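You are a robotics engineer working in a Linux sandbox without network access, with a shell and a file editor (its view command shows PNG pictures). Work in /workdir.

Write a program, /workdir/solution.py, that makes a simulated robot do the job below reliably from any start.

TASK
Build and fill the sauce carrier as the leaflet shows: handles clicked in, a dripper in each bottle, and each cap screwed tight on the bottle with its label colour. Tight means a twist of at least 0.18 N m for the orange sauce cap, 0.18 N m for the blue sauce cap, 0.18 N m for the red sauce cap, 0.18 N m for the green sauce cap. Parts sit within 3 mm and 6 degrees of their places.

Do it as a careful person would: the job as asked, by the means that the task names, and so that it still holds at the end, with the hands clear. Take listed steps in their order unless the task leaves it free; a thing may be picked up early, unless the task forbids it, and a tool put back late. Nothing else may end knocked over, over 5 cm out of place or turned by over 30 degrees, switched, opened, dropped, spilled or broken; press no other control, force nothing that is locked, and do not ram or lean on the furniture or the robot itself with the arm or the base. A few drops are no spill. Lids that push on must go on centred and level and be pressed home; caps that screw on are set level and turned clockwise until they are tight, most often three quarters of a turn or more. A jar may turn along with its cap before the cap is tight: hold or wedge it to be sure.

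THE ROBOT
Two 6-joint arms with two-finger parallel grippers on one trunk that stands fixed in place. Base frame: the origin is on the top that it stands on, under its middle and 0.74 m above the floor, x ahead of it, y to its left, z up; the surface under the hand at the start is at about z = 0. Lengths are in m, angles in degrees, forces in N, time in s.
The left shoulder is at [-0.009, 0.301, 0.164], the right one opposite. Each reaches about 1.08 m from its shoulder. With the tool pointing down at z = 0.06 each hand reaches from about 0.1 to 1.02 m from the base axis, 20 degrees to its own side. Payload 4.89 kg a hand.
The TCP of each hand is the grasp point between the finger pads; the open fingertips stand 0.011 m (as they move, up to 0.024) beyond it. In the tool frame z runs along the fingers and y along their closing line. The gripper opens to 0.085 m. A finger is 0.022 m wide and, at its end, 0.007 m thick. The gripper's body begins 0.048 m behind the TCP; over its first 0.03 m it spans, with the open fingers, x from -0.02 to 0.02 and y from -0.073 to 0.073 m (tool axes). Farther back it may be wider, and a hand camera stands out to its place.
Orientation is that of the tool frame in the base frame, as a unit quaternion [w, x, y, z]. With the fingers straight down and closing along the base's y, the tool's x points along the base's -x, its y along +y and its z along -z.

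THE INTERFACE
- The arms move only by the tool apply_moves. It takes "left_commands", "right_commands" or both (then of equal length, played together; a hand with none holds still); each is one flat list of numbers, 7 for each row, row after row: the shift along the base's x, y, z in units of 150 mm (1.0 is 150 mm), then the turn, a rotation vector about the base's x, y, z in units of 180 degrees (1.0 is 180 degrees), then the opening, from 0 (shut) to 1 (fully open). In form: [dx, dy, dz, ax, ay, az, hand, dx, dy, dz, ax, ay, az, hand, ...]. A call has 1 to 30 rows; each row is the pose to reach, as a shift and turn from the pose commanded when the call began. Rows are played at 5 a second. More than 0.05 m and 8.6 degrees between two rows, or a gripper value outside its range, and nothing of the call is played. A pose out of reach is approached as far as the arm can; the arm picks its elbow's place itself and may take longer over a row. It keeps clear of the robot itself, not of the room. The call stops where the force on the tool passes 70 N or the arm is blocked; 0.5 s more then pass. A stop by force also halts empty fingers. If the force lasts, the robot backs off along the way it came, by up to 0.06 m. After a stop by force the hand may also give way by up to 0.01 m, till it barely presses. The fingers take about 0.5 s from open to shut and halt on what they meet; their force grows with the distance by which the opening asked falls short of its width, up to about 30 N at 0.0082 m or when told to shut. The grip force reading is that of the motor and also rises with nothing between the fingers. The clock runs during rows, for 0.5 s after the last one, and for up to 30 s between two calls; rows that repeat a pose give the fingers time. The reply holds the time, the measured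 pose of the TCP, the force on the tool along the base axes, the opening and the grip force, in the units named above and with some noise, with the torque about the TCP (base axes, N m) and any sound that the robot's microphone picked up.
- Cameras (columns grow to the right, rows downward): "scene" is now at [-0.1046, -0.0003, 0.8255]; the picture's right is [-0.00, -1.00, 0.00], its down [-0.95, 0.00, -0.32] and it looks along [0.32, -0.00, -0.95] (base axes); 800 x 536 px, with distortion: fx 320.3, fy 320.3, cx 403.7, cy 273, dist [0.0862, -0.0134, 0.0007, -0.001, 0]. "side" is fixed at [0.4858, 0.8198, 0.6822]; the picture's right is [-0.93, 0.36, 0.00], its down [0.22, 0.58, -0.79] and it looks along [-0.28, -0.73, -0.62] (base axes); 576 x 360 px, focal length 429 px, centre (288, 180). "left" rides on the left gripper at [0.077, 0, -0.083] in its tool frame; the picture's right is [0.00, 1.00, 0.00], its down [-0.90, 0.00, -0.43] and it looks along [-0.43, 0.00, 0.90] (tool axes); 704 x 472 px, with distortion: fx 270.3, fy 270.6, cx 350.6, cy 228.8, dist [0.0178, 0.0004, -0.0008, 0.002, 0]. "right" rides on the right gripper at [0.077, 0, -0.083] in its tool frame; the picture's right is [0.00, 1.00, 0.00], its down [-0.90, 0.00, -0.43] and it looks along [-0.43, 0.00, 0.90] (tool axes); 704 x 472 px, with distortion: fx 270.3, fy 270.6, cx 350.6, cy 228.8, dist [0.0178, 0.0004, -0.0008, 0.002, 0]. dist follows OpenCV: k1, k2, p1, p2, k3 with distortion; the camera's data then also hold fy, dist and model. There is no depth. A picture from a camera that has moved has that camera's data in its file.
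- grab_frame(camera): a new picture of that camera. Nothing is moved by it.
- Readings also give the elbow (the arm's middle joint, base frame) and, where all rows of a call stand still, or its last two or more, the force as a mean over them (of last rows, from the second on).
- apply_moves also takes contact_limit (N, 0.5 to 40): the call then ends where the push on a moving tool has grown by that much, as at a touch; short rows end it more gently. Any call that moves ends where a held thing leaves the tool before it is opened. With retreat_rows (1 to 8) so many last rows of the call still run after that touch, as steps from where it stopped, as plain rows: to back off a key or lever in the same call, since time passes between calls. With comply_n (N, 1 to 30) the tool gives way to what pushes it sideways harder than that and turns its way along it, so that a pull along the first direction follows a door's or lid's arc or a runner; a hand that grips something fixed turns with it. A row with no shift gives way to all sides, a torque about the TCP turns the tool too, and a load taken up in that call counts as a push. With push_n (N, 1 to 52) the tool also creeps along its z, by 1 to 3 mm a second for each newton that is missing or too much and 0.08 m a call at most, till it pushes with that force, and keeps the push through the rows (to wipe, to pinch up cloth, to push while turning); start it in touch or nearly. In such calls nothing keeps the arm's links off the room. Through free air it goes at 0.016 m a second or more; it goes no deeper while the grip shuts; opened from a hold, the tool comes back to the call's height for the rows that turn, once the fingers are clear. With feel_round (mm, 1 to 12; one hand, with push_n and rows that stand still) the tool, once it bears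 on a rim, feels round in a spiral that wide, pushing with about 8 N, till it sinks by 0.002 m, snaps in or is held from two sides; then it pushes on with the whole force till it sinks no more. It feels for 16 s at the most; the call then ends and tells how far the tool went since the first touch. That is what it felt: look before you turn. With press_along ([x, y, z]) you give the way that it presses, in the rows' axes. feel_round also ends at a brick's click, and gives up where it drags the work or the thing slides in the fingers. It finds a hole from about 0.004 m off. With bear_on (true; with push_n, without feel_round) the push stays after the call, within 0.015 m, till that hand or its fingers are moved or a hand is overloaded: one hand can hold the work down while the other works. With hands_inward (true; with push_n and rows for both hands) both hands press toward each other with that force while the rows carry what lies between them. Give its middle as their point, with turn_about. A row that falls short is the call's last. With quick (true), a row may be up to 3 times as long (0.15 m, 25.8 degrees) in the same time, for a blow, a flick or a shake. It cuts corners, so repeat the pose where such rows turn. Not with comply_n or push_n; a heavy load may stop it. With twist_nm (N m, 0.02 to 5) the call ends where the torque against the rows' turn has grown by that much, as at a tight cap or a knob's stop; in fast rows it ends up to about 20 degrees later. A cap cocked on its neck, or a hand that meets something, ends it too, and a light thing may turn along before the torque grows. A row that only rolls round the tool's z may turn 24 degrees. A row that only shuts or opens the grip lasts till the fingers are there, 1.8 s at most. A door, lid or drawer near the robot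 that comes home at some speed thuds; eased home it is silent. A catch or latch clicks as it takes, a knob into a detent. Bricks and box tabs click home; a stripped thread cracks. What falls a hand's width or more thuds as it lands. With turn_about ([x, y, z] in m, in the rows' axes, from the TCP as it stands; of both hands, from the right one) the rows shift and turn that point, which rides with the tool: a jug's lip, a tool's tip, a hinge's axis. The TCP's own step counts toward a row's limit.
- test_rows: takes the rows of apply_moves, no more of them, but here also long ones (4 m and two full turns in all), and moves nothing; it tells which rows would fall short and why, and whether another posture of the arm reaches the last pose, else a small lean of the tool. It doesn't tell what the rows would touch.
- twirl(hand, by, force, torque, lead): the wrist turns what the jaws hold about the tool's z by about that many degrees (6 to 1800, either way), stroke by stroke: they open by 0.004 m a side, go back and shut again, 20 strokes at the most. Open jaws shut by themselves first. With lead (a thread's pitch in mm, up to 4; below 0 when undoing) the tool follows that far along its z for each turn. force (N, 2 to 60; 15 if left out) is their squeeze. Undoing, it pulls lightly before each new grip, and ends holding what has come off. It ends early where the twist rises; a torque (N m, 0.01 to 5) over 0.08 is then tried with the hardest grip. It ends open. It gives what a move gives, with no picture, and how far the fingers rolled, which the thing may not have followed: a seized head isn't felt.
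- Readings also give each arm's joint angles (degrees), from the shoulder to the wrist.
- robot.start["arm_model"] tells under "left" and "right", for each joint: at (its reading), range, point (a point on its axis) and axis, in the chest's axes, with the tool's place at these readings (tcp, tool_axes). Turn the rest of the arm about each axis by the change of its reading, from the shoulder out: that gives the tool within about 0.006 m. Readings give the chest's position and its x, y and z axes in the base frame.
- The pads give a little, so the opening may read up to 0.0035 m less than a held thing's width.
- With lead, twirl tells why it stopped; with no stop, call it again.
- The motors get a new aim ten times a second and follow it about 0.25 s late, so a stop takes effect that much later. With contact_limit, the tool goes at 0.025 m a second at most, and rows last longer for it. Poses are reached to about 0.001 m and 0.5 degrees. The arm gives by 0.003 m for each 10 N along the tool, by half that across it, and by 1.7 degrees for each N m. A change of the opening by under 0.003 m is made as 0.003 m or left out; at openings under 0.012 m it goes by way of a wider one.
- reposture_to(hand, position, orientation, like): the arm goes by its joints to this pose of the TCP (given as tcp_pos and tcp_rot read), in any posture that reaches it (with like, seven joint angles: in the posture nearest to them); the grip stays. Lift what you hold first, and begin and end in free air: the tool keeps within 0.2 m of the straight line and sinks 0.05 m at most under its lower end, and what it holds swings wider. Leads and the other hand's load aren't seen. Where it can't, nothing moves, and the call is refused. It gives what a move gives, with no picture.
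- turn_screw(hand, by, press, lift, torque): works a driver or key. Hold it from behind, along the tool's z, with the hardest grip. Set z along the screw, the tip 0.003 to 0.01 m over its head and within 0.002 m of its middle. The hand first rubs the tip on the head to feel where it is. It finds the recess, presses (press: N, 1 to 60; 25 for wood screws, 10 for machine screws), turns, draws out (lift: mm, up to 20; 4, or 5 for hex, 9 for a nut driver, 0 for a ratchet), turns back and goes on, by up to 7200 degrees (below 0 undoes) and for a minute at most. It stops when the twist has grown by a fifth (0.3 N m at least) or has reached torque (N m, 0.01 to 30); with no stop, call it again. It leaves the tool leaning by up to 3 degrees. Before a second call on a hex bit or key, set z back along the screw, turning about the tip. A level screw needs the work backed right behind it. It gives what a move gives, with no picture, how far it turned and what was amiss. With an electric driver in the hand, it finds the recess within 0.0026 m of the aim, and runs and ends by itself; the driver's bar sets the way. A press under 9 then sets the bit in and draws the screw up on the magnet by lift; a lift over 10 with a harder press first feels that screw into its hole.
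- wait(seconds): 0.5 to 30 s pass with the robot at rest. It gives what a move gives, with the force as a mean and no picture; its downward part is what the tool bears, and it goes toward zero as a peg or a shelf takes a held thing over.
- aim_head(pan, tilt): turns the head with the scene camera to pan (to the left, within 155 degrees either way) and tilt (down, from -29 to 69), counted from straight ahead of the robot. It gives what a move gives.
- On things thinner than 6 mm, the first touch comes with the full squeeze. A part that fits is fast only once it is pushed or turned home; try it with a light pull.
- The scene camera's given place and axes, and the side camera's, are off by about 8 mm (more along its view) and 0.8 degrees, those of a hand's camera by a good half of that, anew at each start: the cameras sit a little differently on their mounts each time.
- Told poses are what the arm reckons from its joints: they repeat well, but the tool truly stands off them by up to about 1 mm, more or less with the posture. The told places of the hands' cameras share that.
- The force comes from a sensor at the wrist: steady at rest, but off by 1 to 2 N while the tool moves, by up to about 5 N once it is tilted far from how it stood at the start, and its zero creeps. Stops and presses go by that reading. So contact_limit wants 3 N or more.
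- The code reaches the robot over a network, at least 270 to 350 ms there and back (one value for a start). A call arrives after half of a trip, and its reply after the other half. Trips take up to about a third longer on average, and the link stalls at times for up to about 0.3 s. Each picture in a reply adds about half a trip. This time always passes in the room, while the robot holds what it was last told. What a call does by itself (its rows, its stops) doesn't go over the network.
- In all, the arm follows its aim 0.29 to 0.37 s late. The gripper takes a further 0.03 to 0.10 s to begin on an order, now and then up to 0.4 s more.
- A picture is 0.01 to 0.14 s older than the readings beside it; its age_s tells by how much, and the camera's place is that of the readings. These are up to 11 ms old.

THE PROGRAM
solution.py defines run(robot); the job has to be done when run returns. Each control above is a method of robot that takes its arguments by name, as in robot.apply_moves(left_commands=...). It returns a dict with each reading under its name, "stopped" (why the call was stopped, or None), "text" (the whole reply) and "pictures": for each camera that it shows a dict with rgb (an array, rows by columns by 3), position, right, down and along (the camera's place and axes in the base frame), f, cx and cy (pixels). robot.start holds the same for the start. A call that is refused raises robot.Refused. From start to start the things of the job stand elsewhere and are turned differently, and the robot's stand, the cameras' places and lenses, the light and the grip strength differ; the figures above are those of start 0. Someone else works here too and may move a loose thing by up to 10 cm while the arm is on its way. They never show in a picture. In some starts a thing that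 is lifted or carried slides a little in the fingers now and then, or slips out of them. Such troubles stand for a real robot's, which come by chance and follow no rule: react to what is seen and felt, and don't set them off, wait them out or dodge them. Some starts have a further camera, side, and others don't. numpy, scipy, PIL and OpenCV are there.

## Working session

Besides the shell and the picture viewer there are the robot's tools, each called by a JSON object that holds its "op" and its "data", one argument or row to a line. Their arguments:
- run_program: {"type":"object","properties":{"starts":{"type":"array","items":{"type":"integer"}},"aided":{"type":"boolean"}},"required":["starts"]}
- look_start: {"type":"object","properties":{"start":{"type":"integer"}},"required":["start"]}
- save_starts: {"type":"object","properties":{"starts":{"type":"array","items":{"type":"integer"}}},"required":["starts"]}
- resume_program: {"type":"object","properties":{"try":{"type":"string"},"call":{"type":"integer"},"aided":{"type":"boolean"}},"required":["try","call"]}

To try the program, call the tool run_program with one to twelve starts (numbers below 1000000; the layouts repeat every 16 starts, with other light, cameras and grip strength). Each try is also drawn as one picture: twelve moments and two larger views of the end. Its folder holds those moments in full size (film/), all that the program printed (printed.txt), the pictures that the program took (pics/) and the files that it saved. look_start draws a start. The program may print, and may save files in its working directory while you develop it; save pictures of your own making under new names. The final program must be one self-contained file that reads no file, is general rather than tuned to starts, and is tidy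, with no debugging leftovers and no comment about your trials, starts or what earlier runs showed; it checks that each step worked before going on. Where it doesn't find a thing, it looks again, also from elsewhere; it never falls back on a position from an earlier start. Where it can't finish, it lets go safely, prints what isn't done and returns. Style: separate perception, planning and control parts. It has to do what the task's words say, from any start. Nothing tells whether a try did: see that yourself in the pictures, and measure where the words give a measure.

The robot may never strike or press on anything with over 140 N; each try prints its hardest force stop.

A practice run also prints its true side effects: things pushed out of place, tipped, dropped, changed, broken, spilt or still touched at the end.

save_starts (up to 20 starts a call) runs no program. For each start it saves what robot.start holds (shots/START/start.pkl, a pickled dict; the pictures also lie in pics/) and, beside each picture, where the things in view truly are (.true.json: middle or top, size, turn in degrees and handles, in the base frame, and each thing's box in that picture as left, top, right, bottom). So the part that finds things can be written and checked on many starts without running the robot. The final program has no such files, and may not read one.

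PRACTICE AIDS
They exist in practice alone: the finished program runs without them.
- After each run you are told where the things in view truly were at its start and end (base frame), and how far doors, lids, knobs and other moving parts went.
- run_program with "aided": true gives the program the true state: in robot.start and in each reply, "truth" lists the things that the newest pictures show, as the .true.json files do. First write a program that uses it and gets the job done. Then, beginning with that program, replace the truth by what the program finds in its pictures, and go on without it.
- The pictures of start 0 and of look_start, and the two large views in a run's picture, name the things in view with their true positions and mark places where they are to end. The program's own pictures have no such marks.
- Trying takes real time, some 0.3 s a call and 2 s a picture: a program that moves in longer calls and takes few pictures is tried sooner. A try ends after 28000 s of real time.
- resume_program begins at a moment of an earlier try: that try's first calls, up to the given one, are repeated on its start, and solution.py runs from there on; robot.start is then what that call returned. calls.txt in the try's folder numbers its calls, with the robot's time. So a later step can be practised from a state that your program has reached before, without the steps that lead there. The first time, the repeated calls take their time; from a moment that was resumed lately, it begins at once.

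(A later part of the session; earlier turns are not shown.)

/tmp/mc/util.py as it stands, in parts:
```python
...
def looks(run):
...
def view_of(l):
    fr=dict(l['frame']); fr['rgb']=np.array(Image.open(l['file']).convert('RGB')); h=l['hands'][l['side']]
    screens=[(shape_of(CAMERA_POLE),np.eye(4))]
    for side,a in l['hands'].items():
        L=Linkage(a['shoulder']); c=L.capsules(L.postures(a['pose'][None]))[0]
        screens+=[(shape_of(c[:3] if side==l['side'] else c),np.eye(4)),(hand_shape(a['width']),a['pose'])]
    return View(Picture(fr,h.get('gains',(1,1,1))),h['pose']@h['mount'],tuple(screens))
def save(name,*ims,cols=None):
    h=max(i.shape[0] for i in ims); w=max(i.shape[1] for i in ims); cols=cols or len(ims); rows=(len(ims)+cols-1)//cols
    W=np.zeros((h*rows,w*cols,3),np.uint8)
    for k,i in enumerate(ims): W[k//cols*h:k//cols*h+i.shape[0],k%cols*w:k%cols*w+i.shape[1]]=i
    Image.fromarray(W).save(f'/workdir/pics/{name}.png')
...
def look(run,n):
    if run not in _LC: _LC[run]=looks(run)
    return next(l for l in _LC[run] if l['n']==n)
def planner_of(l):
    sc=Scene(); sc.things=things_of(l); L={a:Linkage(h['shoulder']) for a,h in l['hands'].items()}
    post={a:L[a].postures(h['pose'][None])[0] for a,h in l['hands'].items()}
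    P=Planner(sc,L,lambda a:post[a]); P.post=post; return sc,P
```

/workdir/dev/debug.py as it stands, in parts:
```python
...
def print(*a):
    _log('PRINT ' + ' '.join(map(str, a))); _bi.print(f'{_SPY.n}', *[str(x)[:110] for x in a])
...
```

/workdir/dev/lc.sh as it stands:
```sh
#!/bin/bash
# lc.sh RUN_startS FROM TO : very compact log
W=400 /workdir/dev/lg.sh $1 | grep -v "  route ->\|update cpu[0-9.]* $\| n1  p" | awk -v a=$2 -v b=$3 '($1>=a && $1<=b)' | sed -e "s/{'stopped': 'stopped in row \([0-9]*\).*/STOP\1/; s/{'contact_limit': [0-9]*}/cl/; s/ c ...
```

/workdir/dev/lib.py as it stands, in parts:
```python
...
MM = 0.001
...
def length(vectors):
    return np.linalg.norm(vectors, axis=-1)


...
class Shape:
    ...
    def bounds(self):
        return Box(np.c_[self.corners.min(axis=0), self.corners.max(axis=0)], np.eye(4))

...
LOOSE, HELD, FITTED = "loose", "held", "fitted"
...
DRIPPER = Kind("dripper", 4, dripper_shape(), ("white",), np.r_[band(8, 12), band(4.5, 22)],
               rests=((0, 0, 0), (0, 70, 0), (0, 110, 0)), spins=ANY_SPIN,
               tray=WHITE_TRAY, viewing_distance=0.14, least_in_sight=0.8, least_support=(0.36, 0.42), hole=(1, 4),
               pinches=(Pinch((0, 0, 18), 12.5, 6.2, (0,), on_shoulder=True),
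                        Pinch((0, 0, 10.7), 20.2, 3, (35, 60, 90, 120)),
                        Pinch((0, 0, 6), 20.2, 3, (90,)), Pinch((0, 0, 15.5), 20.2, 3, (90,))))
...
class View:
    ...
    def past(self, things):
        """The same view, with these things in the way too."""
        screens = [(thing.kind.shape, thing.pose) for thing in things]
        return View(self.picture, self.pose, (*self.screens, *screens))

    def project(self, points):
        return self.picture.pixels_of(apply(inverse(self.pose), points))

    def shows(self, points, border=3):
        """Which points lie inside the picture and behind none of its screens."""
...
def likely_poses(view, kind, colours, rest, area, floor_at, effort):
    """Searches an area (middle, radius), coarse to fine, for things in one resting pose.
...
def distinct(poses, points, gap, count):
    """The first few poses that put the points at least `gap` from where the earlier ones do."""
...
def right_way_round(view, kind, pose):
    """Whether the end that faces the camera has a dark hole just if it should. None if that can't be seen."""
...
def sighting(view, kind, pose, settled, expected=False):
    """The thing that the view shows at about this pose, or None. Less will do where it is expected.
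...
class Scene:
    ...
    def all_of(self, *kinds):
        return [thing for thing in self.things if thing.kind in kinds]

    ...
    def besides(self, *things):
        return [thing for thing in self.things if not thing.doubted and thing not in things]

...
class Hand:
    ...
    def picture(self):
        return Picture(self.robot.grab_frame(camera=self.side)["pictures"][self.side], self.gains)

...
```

```bash
cd /workdir; cd /tmp/mc && (nohup nice python t_mc.py 0 40 > /workdir/dev/mc1.txt 2>&1 &) ; cd /workdir; dev/lc.sh 031_start82 270 330 | grep -v "route\|go_to\|stand_before" | cut -c1-190; cat > dev/tmp.py <<'E'
from util import *
p=None
for l in looks('031_start82'):
    k=[(np.round(np.array(t['centre'])*1000).astype(int).tolist(),t.get('tilt',0),t['yaw']) for t in l['truth'] if ('dripper' in t['name'] and t['centre'][2]<.15)]
    if l['n']>=280 and k!=p: print(l['n'],l['side'],k)
    p=k
E
cd dev && python tmp.py | head -20
```

```text
270 mv r n5 cl p[251.4 389.1 39.7] w16.1 F[-1.7 -0.5 1.8] T[ 0.1 -0.19 0. ] STOP5
271 mv r n2 p[251.4 389.1 39.6] w16.1 F[-1.5 -0.4 2.9] T[ 0.02 -0.17 0. ] 
272 mv r n2 p[251.5 389.1 40. ] w12.3 F[-0.7 -1.1 3.2] T[ 0.1 -0.07 0. ] 
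273 mv r n2 p[251.6 389.1 40. ] w12.3 F[-1.3 -1.4 4.9] T[ 0.06 -0.11 0. ] 
274 mv r n5 p[251.6 389.2 98.3] w12.3 F[-0.8 -1.6 1.3] T[ 0.22 -0.11 -0.02] 
275 inhand dripper [ 0. 0. 0. 0. -0. -0.] sup0.36 true-est[ 0.6 1.1 -0.1] yaw-88.0 tilt0
275 set_down right [300. 129.9 0. ]
276 mv r n8 p[300.1 130.2 96.3] w12.3 F[-0.5 -0.1 0.9] T[ 0.01 -0.03 -0.03] 
277 inhand dripper [ 0. -0. 0. 0. 0. 0.] sup0.43 true-est[ 0. 1. -0.1] yaw-103.0 tilt0
278 mv r n7 p[300.3 130.2 68.1] w12.3 F[-0.5 -0.7 1.1] T[ 0.1 -0.05 -0.02] 
278 lower_load right [300. 129.9 0. ] 0.0210
279 mv r n4 cl p[300.1 130.5 57.5] w12.3 F[-0.8 -0.5 1.4] T[ 0.06 -0.1 -0.01] 
283 mv r n20 cl p[300.2 130.1 36. ] w12.3 F[ 0. -0.2 1.6] T[ 0.03 0.02 -0.01] STOP14
283 lower_load -> -0.0002
284 mv r n2 p[300.1 130.1 36. ] w25.9 F[-0.8 -0.2 1.2] T[ 0.02 -0.08 -0.01] 
285 mv r n5 p[299.9 130. 106.1] w25.9 F[-1.8 -0.8 0.7] T[ 0.1 -0.22 -0.03] 
285 find base dripper
285 pick_up < dripper [300. 129.9 0. ] y-15.0 up1.00 loose> T(left w12.5 lean0 c0.94)
286 mv r n11 p[ 432.8 -137.2 317.8] w25.9 F[-0.2 -0.7 1.4] T[ 0.08 0.02 -0.01] 
287 mv r n18 p[ 353.9 -727.8 329.4] w25.9 F[-0.2 -0.1 1.2] T[ 0.01 0.01 -0.02] 
288 mv r n18 p[-184.6 -716.7 341.9] w25.9 F[-0.8 0. 1.4] T[ 0. -0.05 0. ] 
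289 mv l n16 p[352.4 662.2 224.2] w26.9 F[-0.3 0.9 -0.4] T[-0.13 -0.02 0.03] 
290 mv l n16 p[299.9 129.7 106.4] w26.9 F[ 0.5 0.9 -0.4] T[-0.11 0.1 0.03] 
291 closeup True < dripper [300.5 130.4 0. ] y-15.0 up1.00 loose> moved[ 0. -0. 0.] sup0.83 true-est[-0.5 -0.4 0. ] yaw-103.0 tilt0
292 mv l n3 p[300.6 130.7 78.1] w26.9 F[0.1 0.7 0.1] T[-0.08 0.02 0.03] 
293 mv l n9 cl p[301. 130.2 37.9] w26.9 F[0.1 0.5 0.1] T[-0.07 0.02 0.02] 
296 mv l n2 p[300.5 130.2 37.5] w15.7 F[0.2 0.6 0.1] T[-0.06 0.04 0.02] 
297 mv l n5 cl p[300.5 130.3 36.3] w16.1 F[0. 0.5 0.4] T[-0.08 0.02 0.03] STOP4
298 mv l n2 p[300.5 130.2 36.2] w16.1 F[-0.4 0.8 2.4] T[-0.1 0.03 0.04] 
299 mv l n2 p[300.7 129.9 36.6] w12.3 F[-0.4 0.3 3.7] T[-0.08 0.02 0.02] 
300 mv l n2 p[300.7 129.9 36.6] w12.3 F[-0.7 1. 3. ] T[-0.09 -0.03 0.03] 
301 mv l n5 p[300.3 130.1 94.9] w12.3 F[ 0.3 0.8 -0.9] T[-0.09 0.04 0.01] 
302 inhand dripper [ 0. -0. 0. 0. -0. -0.] sup0.40 true-est[ 1.1 -0.3 -0.7] yaw-102.0 tilt0
302 insert left orange dripper(-85.5, 0, 145) [ 0. -0. 0.]
303 mv l n13 p[394.6 538.3 202.4] w11.9 F[ 0.1 0.1 -0.7] T[0.01 0.01 0.01] 
304 mv l n8 p[317.3 667.9 211.6] w0.0 F[ 0.7 0.4 -0.3] T[-0.02 0.08 0.02] STOP8
304 PRINT Setback: the dripper slipped out of the fingers.
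304 recover 
304 find base dripper
304 pick_up < dripper [321.3 389.6 4. ] y0.0 up1.00 loose> T(left w12.5 lean0 c0.70)
305 mv l n5 p[343.6 590.4 347.6] w26.9 F[ 0.3 0.8 -0.7] T[-0.1 0.04 0.01] 
306 mv l n9 p[321.2 389.3 110.4] w26.9 F[ 0.7 1. -0.1] T[-0.13 0.12 0.03] 
307 closeup True < dripper [321.6 389.8 4. ] y0.0 up1.00 loose> moved[ 0. -0.01 0. ] sup0.60 true-est[-0.6 0.2 0. ] yaw-90.0 tilt0
308 mv l n3 p[321.5 390.1 82.1] w26.9 F[0.2 0.7 0.5] T[-0.07 0.03 0.03] 
309 mv l n9 cl p[321.5 390. 42.2] w26.9 F[ 0.2 0.3 -0.2] T[-0.02 0.04 0.04] 
310 mv l n2 p[321.5 390. 42.2] w16.1 F[ 0.1 0.7 -0.1] T[-0.08 0.03 0.04] 
311 mv l n5 cl p[321.9 390. 40.5] w16.1 F[0.4 0.8 0.3] T[-0.1 0.05 0.04] STOP5
312 mv l n2 p[322. 390. 40.3] w16.1 F[-0.1 0. 2.9] T[-0.05 0.07 0.04] 
313 mv l n2 p[322. 390.1 40.6] w12.3 F[-1.1 0.2 4.3] T[-0.07 0.02 0.04] 
314 mv l n2 p[322.1 390.1 40.6] w12.3 F[-0.7 0.2 3.6] T[-0.04 0.02 0.04] 
315 mv l n5 p[321.4 390. 99.1] w12.3 F[ 0.1 0.1 -1. ] T[ 0. 0.01 -0.01] 
316 inhand dripper [ 0. -0. -0. 0. 0. 0.] sup0.58 true-est[-0.1 -0.7 0.1] yaw-89.0 tilt0
316 insert left blue dripper(-28.5, 0, 145) [0. 0. 0.]
317 mv l n4 p[320.9 389.7 202.2] w12.3 F[ 0.5 0.2 -0.9] T[-0.01 0.08 0.01] 
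318 mv l n7 p[309.6 618. 211.8] w12.3 F[ 0.1 0.1 -0.4] T[0.02 0. 0.02] 
319 inhand dripper [-0. 0. 0. -0. -0. 0.] sup0.50 true-est[-0.8 -0.7 -0.6] yaw-44.0 tilt0
319 closeup True <blue bottle [310.2 618. 12. ] y74.6 up1.00 fitted> moved[0.6 0.16 0. ] sup0.69 true-est[-0.2 0. 0. ] yaw-16.0 tilt0
320 mv l n3 p[309.9 619.1 204.7] w12.3 F[ 0.4 0.3 -0.1] T[-0.03 0.05 0.03] 
320 lower_load left [310.2 618. 145. ] 0.0120
321 mv l n4 cl p[310.6 617.7 192.9] w12.3 F[0.1 0.9 0.1] T[-0.11 0.02 0.04] 
326 mv l n16 cl p[310. 618.8 181.5] w12.3 F[0.4 0.7 1. ] T[-0.04 0.04 0.03] STOP10
326 lower_load -> 0.0003
327 mv l n2 p[310. 618.7 181.5] w25.9 F[0.2 0.5 0.3] T[-0.05 0.03 0.04] 
328 mv l n5 p[310.3 617.9 251.6] w25.9 F[-0.1 0.5 -0.7] T[-0.05 -0.01 0.01] 
329 closeup True < dripper [309.9 618.2 145. ] y44.6 up1.00 fitted> moved[-0.29 0.25 0. ] sup0.63 true-est[ 0.1 -0.2 0. ] yaw-44.0 tilt0
329 find base dripper
329 pick_up < dripper [391.6 389.1 4. ] y0.0 up1.00 loose> T(left w12.5 lean0 c0.70)
330 mv l n8 p[391.4 389. 110.2] w25.9 F[0.6 0.8 0.1] T[-0.1 0.1 0.02] 
291 left [([391, 389, 15], 0, -90.0), ([321, 390, 15], 0, -90.0), ([300, 130, 11], 0, -103.0), ([181, 390, 15], 0, -90.0)]
302 left [([391, 389, 15], 0, -90.0), ([321, 390, 15], 0, -90.0), ([301, 130, 69], 0, -102.0), ([181, 390, 15], 0, -90.0)]
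307 left [([391, 389, 15], 0, -90.0), ([321, 390, 15], 0, -90.0), ([376, 641, 10], 68, -18.0), ([181, 390, 15], 0, -90.0)]
316 left [([391, 389, 15], 0, -90.0), ([321, 389, 74], 0, -89.0), ([376, 641, 10], 68, -18.0), ([181, 390, 15], 0, -90.0)]
319 left [([391, 389, 15], 0, -90.0), ([376, 641, 10], 68, -18.0), ([181, 390, 15], 0, -90.0)]
341 left [([392, 389, 74], 0, -89.0), ([376, 641, 10], 68, -18.0), ([181, 390, 15], 0, -90.0)]
344 left [([376, 641, 10], 68, -18.0), ([181, 390, 15], 0, -90.0)]
362 left [([376, 641, 10], 68, -18.0), ([181, 389, 75], 0, -90.0)]
364 left [([376, 641, 10], 68, -18.0), ([250, 130, 71], 1, -120.0)]
375 left [([376, 641, 10], 68, -18.0), ([250, 130, 11], 0, -120.0)]
388 left [([376, 641, 10], 68, -18.0), ([250, 130, 70], 0, -121.0)]
391 left [([376, 641, 10], 68, -18.0)]
```

```bash
cd /workdir && cat > dev/tmp.py <<'E'
from util import *
ims=[]; p=np.array([.376,.641,.010])
for l in looks('031_start82'):
    if 304<=l['n']<=455 and l['file']:
        v=view_of(l); sc,P=planner_of(l); px=v.project(p[None])[0]; d=length(p-v.eye); vis=v.past(sc.besides()).shows(p[None])[0]
        if l['n']>398: print(l['n'],v.eye,round(d,2),vis,end=' | ')
        if vis and d<.45:
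            x,y=px.astype(int); im=v.picture.rgb[max(y-40,0):y+40,max(x-40,0):x+40].clip(0,255).astype(np.uint8)
            im=cv2.resize(im,None,fx=3,fy=3,interpolation=cv2.INTER_CUBIC); cv2.putText(im,f"{l['n']} {d:.2f}",(2,14),0,.5,(255,0,0),1); ims.append(im)
save('a',*ims,cols=5)
E
cd dev && python tmp.py; cat mc1.txt
```

```text
401 [0.38 0.54 0.33] 0.33 True | 403 [0.45 0.64 0.24] 0.24 True | 405 [0.33 0.25 0.24] 0.46 False | 407 [0.45 0.41 0.21] 0.32 True | 409 [0.21 0.21 0.15] 0.49 False | 412 [0.25 0.67 0.32] 0.33 True | 414 [0.45 0.2  0.24] 0.5 False | 416 [0.3  0.49 0.28] 0.32 False | 419 [0.29 0.8  0.24] 0.29 True | 422 [0.13 0.32 0.32] 0.51 False | 425 [0.14 0.56 0.32] 0.4 False | 428 [0.29 0.08 0.24] 0.61 False | 431 [0.09 0.71 0.2 ] 0.36 False | 434 [0.09 0.12 0.27] 0.65 False | 436 [0.56 0.64 0.35] 0.38 True | 439 [0.25 0.34 0.2 ] 0.38 False | 441 [0.49 0.36 0.39] 0.49 True | 443 [0.13 0.02 0.2 ] 0.7 False | 446 [0.42 0.97 0.2 ] 0.38 True | 448 [0.21 0.56 0.39] 0.42 False | 451 [0.19 0.65 0.15] 0.23 False | 454 [0.45 0.64 0.24] 0.24 True | 
```

View /workdir/pics/a.png

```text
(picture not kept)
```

```bash
cd /workdir && dev/lc.sh 031_start82 304 460 | grep "update" | cut -c1-200; cat > dev/tmp.py <<'E'
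from util import *
p=np.array([.376,.641,.010])
for n in (319,391,403,419,454):
    l=look('031_start82',n); v=view_of(l); sc,P=planner_of(l); cv=v.past(sc.besides())
    print(n,'dist %.3f'%length(p-v.eye),[(t.middle,t.doubted) for t in sc.all_of(DRIPPER) if t.state==LOOSE])
    for rest in DRIPPER.resting_poses:
        poses=likely_poses(cv,DRIPPER,DRIPPER.colours,rest,(p,.02),sc.floor_at,2e6); out=[]
        for pose in distinct(poses,DRIPPER.shape.bounds.corners,4*MM,3):
            h=DRIPPER.hole; DRIPPER.hole=(); s=sighting(cv,DRIPPER,pose,sc.settled); DRIPPER.hole=h
            if s: out.append((round(float(s.support),2),np.round(s.middle*1000).tolist(),np.round(s.pose[:3,2],2).tolist(),right_way_round(cv,DRIPPER,s.pose)))
        print('   ',np.round(rest[2,2],2),len(poses),out[:1])
E
cd dev && python tmp.py; cat mc1.txt; ps aux | grep t_mc | head -3
```

```text
319 dist 0.302 [(array([0.32, 0.67, 0.19]), True), (array([0.39, 0.39, 0.01]), False), (array([0.18, 0.39, 0.01]), False)]
    1.0 0 []
    0.34 0 []
    -0.34 0 []
391 dist 0.299 [(array([0.32, 0.67, 0.19]), True)]
    1.0 13 []
    0.34 181 []
    -0.34 191 [(0.65, [377.0, 642.0, 10.0], [0.74, 0.55, -0.37], None)]
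403 dist 0.242 [(array([0.38, 0.64, 0.01]), True)]
    1.0 17 []
    0.34 529 [(0.66, [377.0, 641.0, 10.0], [-0.75, -0.53, 0.41], None)]
    -0.34 418 [(0.63, [377.0, 641.0, 10.0], [0.76, 0.53, -0.37], None)]
419 dist 0.292 [(array([0.38, 0.64, 0.01]), True)]
    1.0 13 []
    0.34 193 []
    -0.34 220 [(0.43, [377.0, 640.0, 10.0], [0.77, 0.52, -0.37], None)]
454 dist 0.241 [(array([0.38, 0.64, 0.01]), True)]
    1.0 18 []
    0.34 524 []
    -0.34 391 [(0.66, [377.0, 641.0, 10.0], [0.76, 0.54, -0.37], None)]
seed 0 y0 0.15 base [0.37 0.15] 83 red [ 0.14 -0.05  0.07] cap [ 0.05 -0.11]  55
seed 1 y0 0.25 base [0.32 0.27] -33 red [ 0.13 -0.12  0.07] cap [ 0.22 -0.09] shift [  8. -29.  28.]  150
seed 2 y0 0.15 base [0.35 0.1 ] -160 red [ 0.07 -0.13  0.07] cap [ 0.08 -0.2 ]  48
agent    15055  0.0  0.0   4320  2680 ?        S    07:47   0:00 grep t_mc
```

```bash
cd /workdir && wc -l src/*.py && cat dev/mc1.txt | tail -50 && ps aux | grep t_mc | head
```

```text
    21 src/a_head.py
   268 src/b_geometry.py
   278 src/c_kit.py
   267 src/d_vision.py
   390 src/e_finding.py
   226 src/f_arm.py
   335 src/g_plans.py
   209 src/h_hand.py
   463 src/i_job.py
  2457 total
seed 0 y0 0.15 base [0.37 0.15] 83 red [ 0.14 -0.05  0.07] cap [ 0.05 -0.11]  55
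seed 1 y0 0.25 base [0.32 0.27] -33 red [ 0.13 -0.12  0.07] cap [ 0.22 -0.09] shift [  8. -29.  28.]  150
seed 2 y0 0.15 base [0.35 0.1 ] -160 red [ 0.07 -0.13  0.07] cap [ 0.08 -0.2 ]  48
agent    15076  0.0  0.0   4320  2676 ?        S    07:47   0:00 grep t_mc
```

```bash
cd /workdir && cat src/e_finding.py
```

```text
# ======================================================================================
# Perception: finding things and keeping track of them
# ======================================================================================

CLOSE_SUPPORT = 0.32
QUICK_SEARCH, THOROUGH_SEARCH = 1.2e5, 2e6


@lru_cache(maxsize=None)
def sketch_of(shape, direction):
    """About eighty outline points and their tangents, as seen from this direction."""
    points, tangents = shape.outline(shape.middle + 0.35 * unit(np.array(direction, float)))
    chosen = np.unique(np.linspace(0, len(points) - 1, 80).astype(int))
    return points[chosen], tangents[chosen]


def colour_share(view, kind, colours, poses):
    pixels = view.project(apply(poses, kind.skin * MM))
    return view.share(view.picture.has_colour(colours, pixels), pixels)


def rough_scores(view, kind, colours, poses, coarseness):
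    """How well colours and edges agree with a thing in each of the poses."""
    scores = colour_share(view, kind, colours, poses)
    scores[scores < 0.55] = 0
    eyes = apply(inverse(poses), [view.eye])[:, 0]
    directions = np.round(3 * unit(eyes - kind.shape.middle))
    for direction in np.unique(directions[scores > 0], axis=0):
        alike = np.all(directions == direction, axis=1) & (scores > 0)
        scores[alike] *= view.share(*view.picture.rough_support(
            *sketch_of(kind.shape, tuple(direction)), inverse(view.pose) @ poses[alike], coarseness))
    return scores


def likely_poses(view, kind, colours, rest, area, floor_at, effort):
    """Searches an area (middle, radius), coarse to fine, for things in one resting pose.

    The best poses come first. None come if it would take more than `effort` trials.
    """
    radius = length(apply(rest, kind.shape.corners)[:, :2]).max()
    on_end = is_upright(rest)
    coarsest = int(np.clip(np.round(np.log2(radius / 0.02)), 1, 3))
    step = 2 * MM * 2 ** coarsest
    yaws = np.arange(0, 2 * np.pi / (len(kind.spins) if on_end else 1), step / radius)
    turns = not (kind.is_round and on_end)
    span = step * np.arange(-(area[1] // step), area[1] // step + 1)
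    places = grid(span, span, [0]) + area[0] * [1, 1, 0]
    places = places[length(places - view.eye) < kind.sight]
    around = np.r_[0.2 * circle(4), 0.6 * circle(6)] * radius + apply(rest, kind.skin * MM)[:, 2].mean() * Z
    pixels = view.project(places[:, None] + around)
    places = places[view.share(view.picture.has_colour(colours, pixels), pixels) > 0]
    states = (places[:, None] + np.outer(yaws if turns else [0], Z)).reshape(-1, 3)
    for coarseness in range(coarsest, -1, -1):
        if not 0 < len(states) < effort:
            return np.zeros((0, 4, 4))
        poses = standing(np.c_[states[:, :2], floor_at(states)], states[:, 2]) @ rest
        scores = np.concatenate([rough_scores(view, kind, colours, poses[first:first + 20000], coarseness)
                                 for first in range(0, len(poses), 20000)])
        kept = np.argsort(-scores)[:min(1000, np.sum(scores > 0.33 * kind.least_support[0]))]
        halves = np.array([-0.5, 0.5]) * MM * 2 ** coarseness
        states = (states[kept, None] + grid(halves, halves, halves / radius if turns else [0])).reshape(-1, 3)
    return poses[kept]


def distinct(poses, points, gap, count):
    """The first few poses that put the points at least `gap` from where the earlier ones do."""
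    chosen = []
    while len(poses) and len(chosen) < count:
        chosen.append(poses[0])
        poses = poses[length(apply(poses, points) - apply(poses[0], points)).max(axis=1) > gap]
    return chosen


def right_way_round(view, kind, pose):
    """Whether the end that faces the camera has a dark hole just if it should. None if that can't be seen."""
    ends = apply(pose, [0 * Z, kind.shape.bounds.high * Z])
    nearer = np.argmin(length(ends - view.eye))
    sight = view.eye - ends[nearer]
    if abs(unit(sight) @ pose[:3, 2]) < 0.3 or length(sight) > 0.85 * kind.sight:
        return None
    end_with_hole, rim = kind.hole
    across = unit(np.cross(pose[:3, 2], sight))
    middles = ends[nearer] + grid(*[np.linspace(-MM, MM, 5)] * 2) @ [across, np.cross(across, unit(sight))]
    left, middle, right = (sample(view.picture.rgb, view.project(middles + side * rim * MM * across)).mean(axis=1)
                           for side in (-1, 0, 1))
    return bool(np.any(middle < 0.86 * np.minimum(left, right)) == (nearer == end_with_hole))


def sighting(view, kind, pose, settled, expected=False):
    """The thing that the view shows at about this pose, or None. Less will do where it is expected.

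    `settled(kind, pose)` tells how a thing that lies about there rests on the ground. One that lies
    so that its ends can't be told apart is doubted.
    """
    lying = not is_upright(pose)
    least_support = kind.least_support[lying] * (0.72 if expected else 1)
    yaw_sigma = 3 * DEG if lying or not kind.is_round else 0
    to_camera = inverse(view.pose)
    if lying:
        before, after = apply(np.array([pose, settled(kind, pose)]), [kind.shape.middle])[:, 0]
        pose = settled(kind, shift((view.eye - before) * (after - before)[2] / max((view.eye - before)[2], 0.1)) @ pose)
    for _ in range(1 + lying):
        pose = nudged(pose, fit_edges([(view, kind.shape)], lambda step: [to_camera @ nudged(pose, step)],
                                      [5 * MM, 5 * MM, 0, 0, 0, yaw_sigma], (2.5, 1.4, 0.8)))
        pose = settled(kind, pose) if lying else pose
    match = EdgeMatch(view, kind.shape, pose, 1)
    skin = apply(pose, kind.skin * MM)
    skin = skin[view.shows(skin)]
    if (match.support < least_support or match.in_sight < kind.least_in_sight or len(skin) < 2
            or view.picture.has_colour(kind.colours, view.project(skin)).mean() < 0.5):
        return None
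    way_round = right_way_round(view, kind, pose) if kind.hole else True
    if way_round is False:
        return None
    return Thing(kind, pose, (tint_of(view, skin),), match.support, match.weights.sum(),
                 doubted=lying and not (way_round or expected))


def fit_together(views, things, motion, sigma, spreads_px):
    """Refines the level motion that lays the things, as one body, onto the edges in their views.

    Gives the support and the motion.
    """
    pivot = shift(things[0].middle)
    turns = not (things[0].kind.is_round and is_upright(things[0].pose))

    def moved(step):
        return nudged(pivot, step) @ inverse(pivot) @ motion

    pairs = [(view, thing.kind.shape) for view, thing in zip(views, things)]
    motion = moved(fit_edges(pairs, lambda step: inverse(views[0].pose) @ moved(step) @ [t.pose for t in things],
                             sigma * np.array([1, 1, 0, 0, 0, 10 * turns]), spreads_px))
    return support_of([EdgeMatch(*pair, motion @ thing.pose, 1.2) for pair, thing in zip(pairs, things)]), motion


def pose_in_hand(view, kind, tool_pose, as_grasped):
    """The held part's pose in the tool frame, as the hand's camera shows it.

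    The part may have slid down between the pads, and a handle's round legs may have twisted there.
    Either has to show clearly.
    """
    shape = kind.shape if kind.shape.cones else kind.shape.crosswise
    sigmas = [0.5 * MM, 0.5 * MM, 0.4 * MM, 0, 0, 2.5 * DEG * (kind is HANDLE)]

    def fitted(slide):
        pose = raised(tool_pose @ as_grasped, -slide)
        step = fit_edges([(view, shape)], lambda step: [inverse(view.pose) @ nudged(pose, step)], sigmas,
                         (3, 2, 1.2) if kind is HANDLE else (2, 1.2))
        support = EdgeMatch(view, shape, nudged(pose, step), 1).mean_support
        twist = step[5] * (abs(step[5]) > 0.8 * DEG)
        return support - 0.14 if slide else max(support, 0.3), slide, twist

    _, slide, twist = max(map(fitted, np.arange(0, 23, 1.5) * MM))
    return inverse(tool_pose) @ nudged(tool_pose @ as_grasped, np.r_[-min(slide, 0.012) * Z, twist * Z])


def stances(pose, carrier):
    """The poses that a thing may have about here: in a tray's socket it can lean to either side."""
    if carrier is None or carrier.kind not in TRAYS:
        return [pose]
    leans = turn(np.outer(SOCKET_LEANS, carrier.pose[:3, 1]) * DEG)
    return shift(apply(pose, 7 * MM * Z)) @ leans @ standing(-7 * MM * Z, yaw_of(pose))


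def face_plate_forward(view, base):
    """Turns the base's pose so that its brass plate is on its -y side. False if no plate shows."""
    plate = grid(np.linspace(-35, 35, 9), (-43, -40), [13]) * MM
    strips = [apply(base.pose, plate * [1, sign, 1]) for sign in (1, -1)]
    front, back = (np.median(sample(view.picture.rgb, view.project(strip))[:, 1]) for strip in strips)
    if back > front:
        base.pose = base.pose @ turn(np.pi * Z)
    return min(view.shows(strip).mean() for strip in strips) > 0.8 and max(front, back) > 1.2 * min(front, back)


class Scene:
    """What is known of the things on the table. `phantoms` are sightings that a grasp belied."""

    def __init__(self):
        self.things, self.phantoms = [], []

    def all_of(self, *kinds):
        return [thing for thing in self.things if thing.kind in kinds]

    def sure_of(self, *kinds):
        return [thing for thing in self.all_of(*kinds) if not thing.doubted]

    def besides(self, *things):
        return [thing for thing in self.things if not thing.doubted and thing not in things]

    def riders_of(self, carrier):
        return [thing for thing in self.things if thing.carrier is carrier]

    def missing(self, *kinds):
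        return [kind for kind in kinds if len(self.sure_of(kind)) < kind.count]

    def lacking(self, *kinds):
        """The missing kinds that hold up the work: where parts are all alike, one at hand will do."""
        return [kind for kind in self.missing(*kinds)
                if kind.tints or not any(thing.state == LOOSE for thing in self.sure_of(kind))]

    def floor_at(self, places):
        heights = np.zeros(len(places))
        for tray in self.all_of(*TRAYS):
            local = apply(inverse(tray.pose), places * [1, 1, 0] + TRAY_FLOOR * Z)
            heights[tray.kind.shape.bounds.distance(local) < 0] = TRAY_FLOOR
        return heights

    def ground_at(self, places):
        """The heights of the table and the trays, with their rims and racks."""
        heights = np.zeros(len(places))
        for tray in self.all_of(*TRAYS):
            local = apply(inverse(tray.pose), places)
            for box in tray.kind.shape.solids:
                heights = np.maximum(heights, box.high[2] * (box.beyond(local)[:, :2].max(axis=1) < -0.7 * MM))
        return heights

    def settled(self, kind, pose):
        """The pose in which a part that lies about so rests on the ground: with its weight lowest."""
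        along = unit(pose[:3, 2] * [1, 1, 0])
        ways = np.array([along, np.cross(Z, along) * (not kind.is_round)])
        for most_tilt in 0.3, 0.2, 0.05:
            points, centre = apply(pose, kind.shape.surface), apply(pose, kind.shape.centroid)
            rises = np.c_[np.ones(len(points)), (points - centre) @ ways.T]
            rise, *tilts = linprog([1, 0, 0], -rises, points[:, 2] - self.ground_at(points),
                                   bounds=[(-1, 1)] + [(-most_tilt, most_tilt)] * 2).x
            pose = shift(centre + rise * Z) @ turn(np.cross(tilts @ ways, Z)) @ shift(-centre) @ pose
        return pose

    def move(self, thing, pose):
        """Notes a thing's new pose. What it carries goes along with it."""
        for rider in self.riders_of(thing):
            self.move(rider, pose @ inverse(thing.pose) @ rider.pose)
        thing.pose = pose

    def sockets_for(self, kind):
        """The poses of the tray's sockets for this kind that hold nothing known."""
        poses = [tray.pose @ standing([x * MM, y * MM, TRAY_FLOOR], yaw * DEG)
                 for tray in self.all_of(kind.tray) for x, y, yaw in kind.sockets]
        return [pose for pose in poses if not any(map(Thing(kind, pose).overlaps, self.sure_of(kind)))]

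    def haunts(self, *kinds):
        """The areas (middle, radius) where missing things of these kinds are most likely."""
        return ([(thing.middle * [1, 1, 0], 0.13) for thing in self.all_of(*kinds) if thing.doubted]
                + [(tray.middle, 0.16) for tray in self.all_of(*(kind.tray for kind in kinds))])

    def update(self, view, widen=0.0):
        """Checks the loose things that the view should show, and searches it for missing ones."""
        for kind in KINDS:
            for thing in self.all_of(kind):
                if thing.state == LOOSE and not thing.carrier:
                    self.check(view, thing)
            self._tell_sauces_apart(kind)
            if self.missing(kind):
                self._seek(view, kind, widen)

    def check(self, view, thing):
        """Corrects the pose of a thing that stands free, or marks it as doubted."""
        view, kind = view.past(self.besides(thing)), thing.kind
        distance = length(thing.middle - view.eye)
        in_sight = EdgeMatch(view, kind.shape, thing.pose, 1).in_sight if distance < kind.sight else 0
        if in_sight < kind.least_in_sight:
            return
        sunk = (kind in PARTS and is_upright(thing.pose)) * (self.floor_at(thing.middle[None])[0] - thing.pose[2, 3])
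        seen = sighting(view, kind, raised(thing.pose, sunk), self.settled, expected=not thing.doubted)
        if seen is None:
            thing.doubted |= kind in PARTS and distance < 0.8 * kind.sight and in_sight > kind.least_in_sight + 0.15
            return
        if abs(sunk) > MM or seen.extent * seen.support > 0.85 * thing.extent * thing.support:
            self.move(thing, seen.pose)
            thing.extent, thing.support = seen.extent, seen.support
        thing.tints += seen.tints
        thing.doubted = seen.doubted

    def measure(self, view, thing):
        """Corrects a thing's pose from a close look. False if it is not there.

        Parts that sit snugly in a carrier have many edges that look alike, so they and the
        carrier are first fitted as one. One that is racked is taken to be there if its tray is.
        """
        whole = thing.carrier if thing.carrier and thing.kind.sockets else thing
        group = [whole] + [rider for rider in self.riders_of(whole) if rider.kind.sockets and not rider.doubted]
        views = [view.past(self.besides(member)) for member in group]
        fits = [fit_together(views, group, shift(offset), 4 * MM, (2.5, 1.4, 0.8))
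                for offset in np.r_[[0 * Z], circle(4) * 3 * MM]]
        support, motion = max(fits, key=lambda fit: fit[0] - 10 * length(apply(fit[1], thing.middle) - thing.middle))
        own_support, own_pose = self._fit_alone(view, thing, motion)
        if thing is not whole and whole.kind not in TRAYS:
            support = own_support
        if support < min(CLOSE_SUPPORT, 0.6 * thing.kind.least_support[0]):
            thing.doubted = thing.state == LOOSE and not self.riders_of(thing)
            return False
        self.move(whole, motion @ whole.pose)
        self.move(thing, own_pose if is_upright(own_pose) else self.settled(thing.kind, own_pose))
        thing.doubted = False
        return True

    def refer_to(self, view, carrier):
        """Measures a carrier anew, leaving the things that stand loosely in it where they were seen."""
        loose = [(rider, rider.pose) for rider in self.riders_of(carrier) if not rider.kind.sockets]
        self.measure(view, carrier)
        for rider, pose in loose:
            self.move(rider, pose)

    def disbelieve(self, thing):
        """Notes that this thing could not be taken where it was seen."""
        self.phantoms.append(Thing(thing.kind, thing.pose))
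        thing.doubted = True

    def _fit_alone(self, view, thing, motion):
        """The support and the pose of a thing in its likeliest stance, after about this motion."""
        view, fits = view.past(self.besides(thing)), []
        for leaning, stance in enumerate(stances(thing.pose, thing.carrier)):
            sigma, spreads = (MM, (2, 1.2, 0.8)) if leaning else (0.5 * MM, (1.2, 0.8))
            support, own_motion = fit_together([view], [Thing(thing.kind, stance)], motion, sigma, spreads)
            fits.append((support - 0.1 if leaning else max(support, 0.3), support, own_motion @ stance))
        return max(fits, key=lambda fit: fit[0])[1:]

    def _seek(self, view, kind, widen):
        lost = [thing for thing in self.all_of(kind) if thing.doubted]
        for socket, tray in itertools.product(self.sockets_for(kind), self.all_of(kind.tray)):
            if any(length((thing.middle - socket[:3, 3])[:2]) < 0.04 for thing in lost):
                self._seek_in_socket(view, kind, stances(socket, tray), tray)
            elif len(self.all_of(kind)) < kind.count or widen:
                self._seek_in_socket(view, kind, [socket], tray)
        if widen or lost or not kind.sockets:
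            for middle, radius in self.haunts(kind):
                self._search(view, kind, (middle, radius + widen), THOROUGH_SEARCH)
        if kind.tray is None:
            self._search(view, kind, (view.eye, kind.sight), THOROUGH_SEARCH if widen else QUICK_SEARCH)
        if not self.missing(*TRAYS) and not self.all_of(LEAFLET):
            corners = np.vstack([tray.corners for tray in self.all_of(*TRAYS)])
            behind_trays = [corners[:, 0].max() + 0.015, (corners[:, 1].min() + corners[:, 1].max()) / 2, 0]
            self.things.append(Thing(LEAFLET, shift(behind_trays)))

    def _seek_in_socket(self, view, kind, poses, tray):
        for pose in poses:
            seen = sighting(view.past(self.besides()), kind, pose, self.settled, expected=True)
            if seen and length(seen.pose[:3, 3] - pose[:3, 3]) < 5 * MM:
                seen.pose, seen.carrier = poses[0], tray
                self._add(seen)
                return

    def _search(self, view, kind, area, effort):
        floor_at = self.floor_at if kind in PARTS else lambda places: np.zeros(len(places))
        found = {thing.sauce for thing in self.sure_of(kind)}
        palettes = [([colour for colour, sauce in zip(kind.colours, SAUCES) if sauce not in found], effort)]
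        palettes += [([colour], effort / 5) for colour, sauce in zip(kind.colours, SAUCES) if sauce in found]
        likely_rests = [rest for rest in kind.resting_poses if apply(rest, kind.shape.middle)[2] < 0.1]
        for rest, (colours, trials) in itertools.product(likely_rests, palettes):
            if not self.missing(kind):
                return
            clear_view = view.past(self.besides())
            poses = likely_poses(clear_view, kind, colours, rest, area, floor_at, trials)
            seen = []
            for spot in distinct(poses, [kind.shape.middle], 0.02, kind.count + 2):
                nearby = poses[length(apply(poses - spot, [kind.shape.middle])[:, 0]) <= 0.02]
                tries = [sighting(clear_view, kind, pose, self.settled)
                         for pose in distinct(nearby, kind.shape.bounds.corners, 4 * MM, 3)]
                seen.append(max(filter(None, tries), key=lambda thing: thing.support, default=None))
            for thing in sorted(filter(None, seen), key=lambda thing: -thing.support):
                if kind is not BASE or face_plate_forward(clear_view, thing):
                    self._add(thing)

    def _add(self, new):
        rivals = self.besides() if new.kind in PARTS else self.sure_of(*FIXTURES)
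        belied = [old for old in self.phantoms
                  if old.kind is new.kind and max(length(old.middle - new.middle), length(old.top - new.top)) < 0.008]
        if (not self.missing(new.kind) or len(belied) > 1
                or any(new.overlaps(thing) for thing in rivals if thing is not new.carrier)):
            return
        alike = self.all_of(new.kind)
        stale = [thing for thing in alike if thing.doubted]
        if len(alike) == new.kind.count or any(new.overlaps(thing) for thing in stale):
            old = min(stale, key=lambda thing: length(thing.middle - new.middle))
            self.move(old, new.pose)
            vars(old).update(vars(new))
        else:
            self.things.append(new)
        self._tell_sauces_apart(new.kind)

    def _tell_sauces_apart(self, kind):
        """Gives the loose things of a kind the sauces that are left, so that their tints agree best."""
        things = [thing for thing in self.sure_of(kind) if thing.state == LOOSE]
        taken = [thing.sauce for thing in self.sure_of(kind) if thing.state != LOOSE]
        if kind.tints and things:
            unlike = cdist([np.median(thing.tints, axis=0) for thing in things], kind.tints, "sqeuclidean")
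            for row, column in zip(*linear_sum_assignment(unlike + 100 * np.isin(SAUCES, taken))):
                things[row].sauce = SAUCES[column]
```

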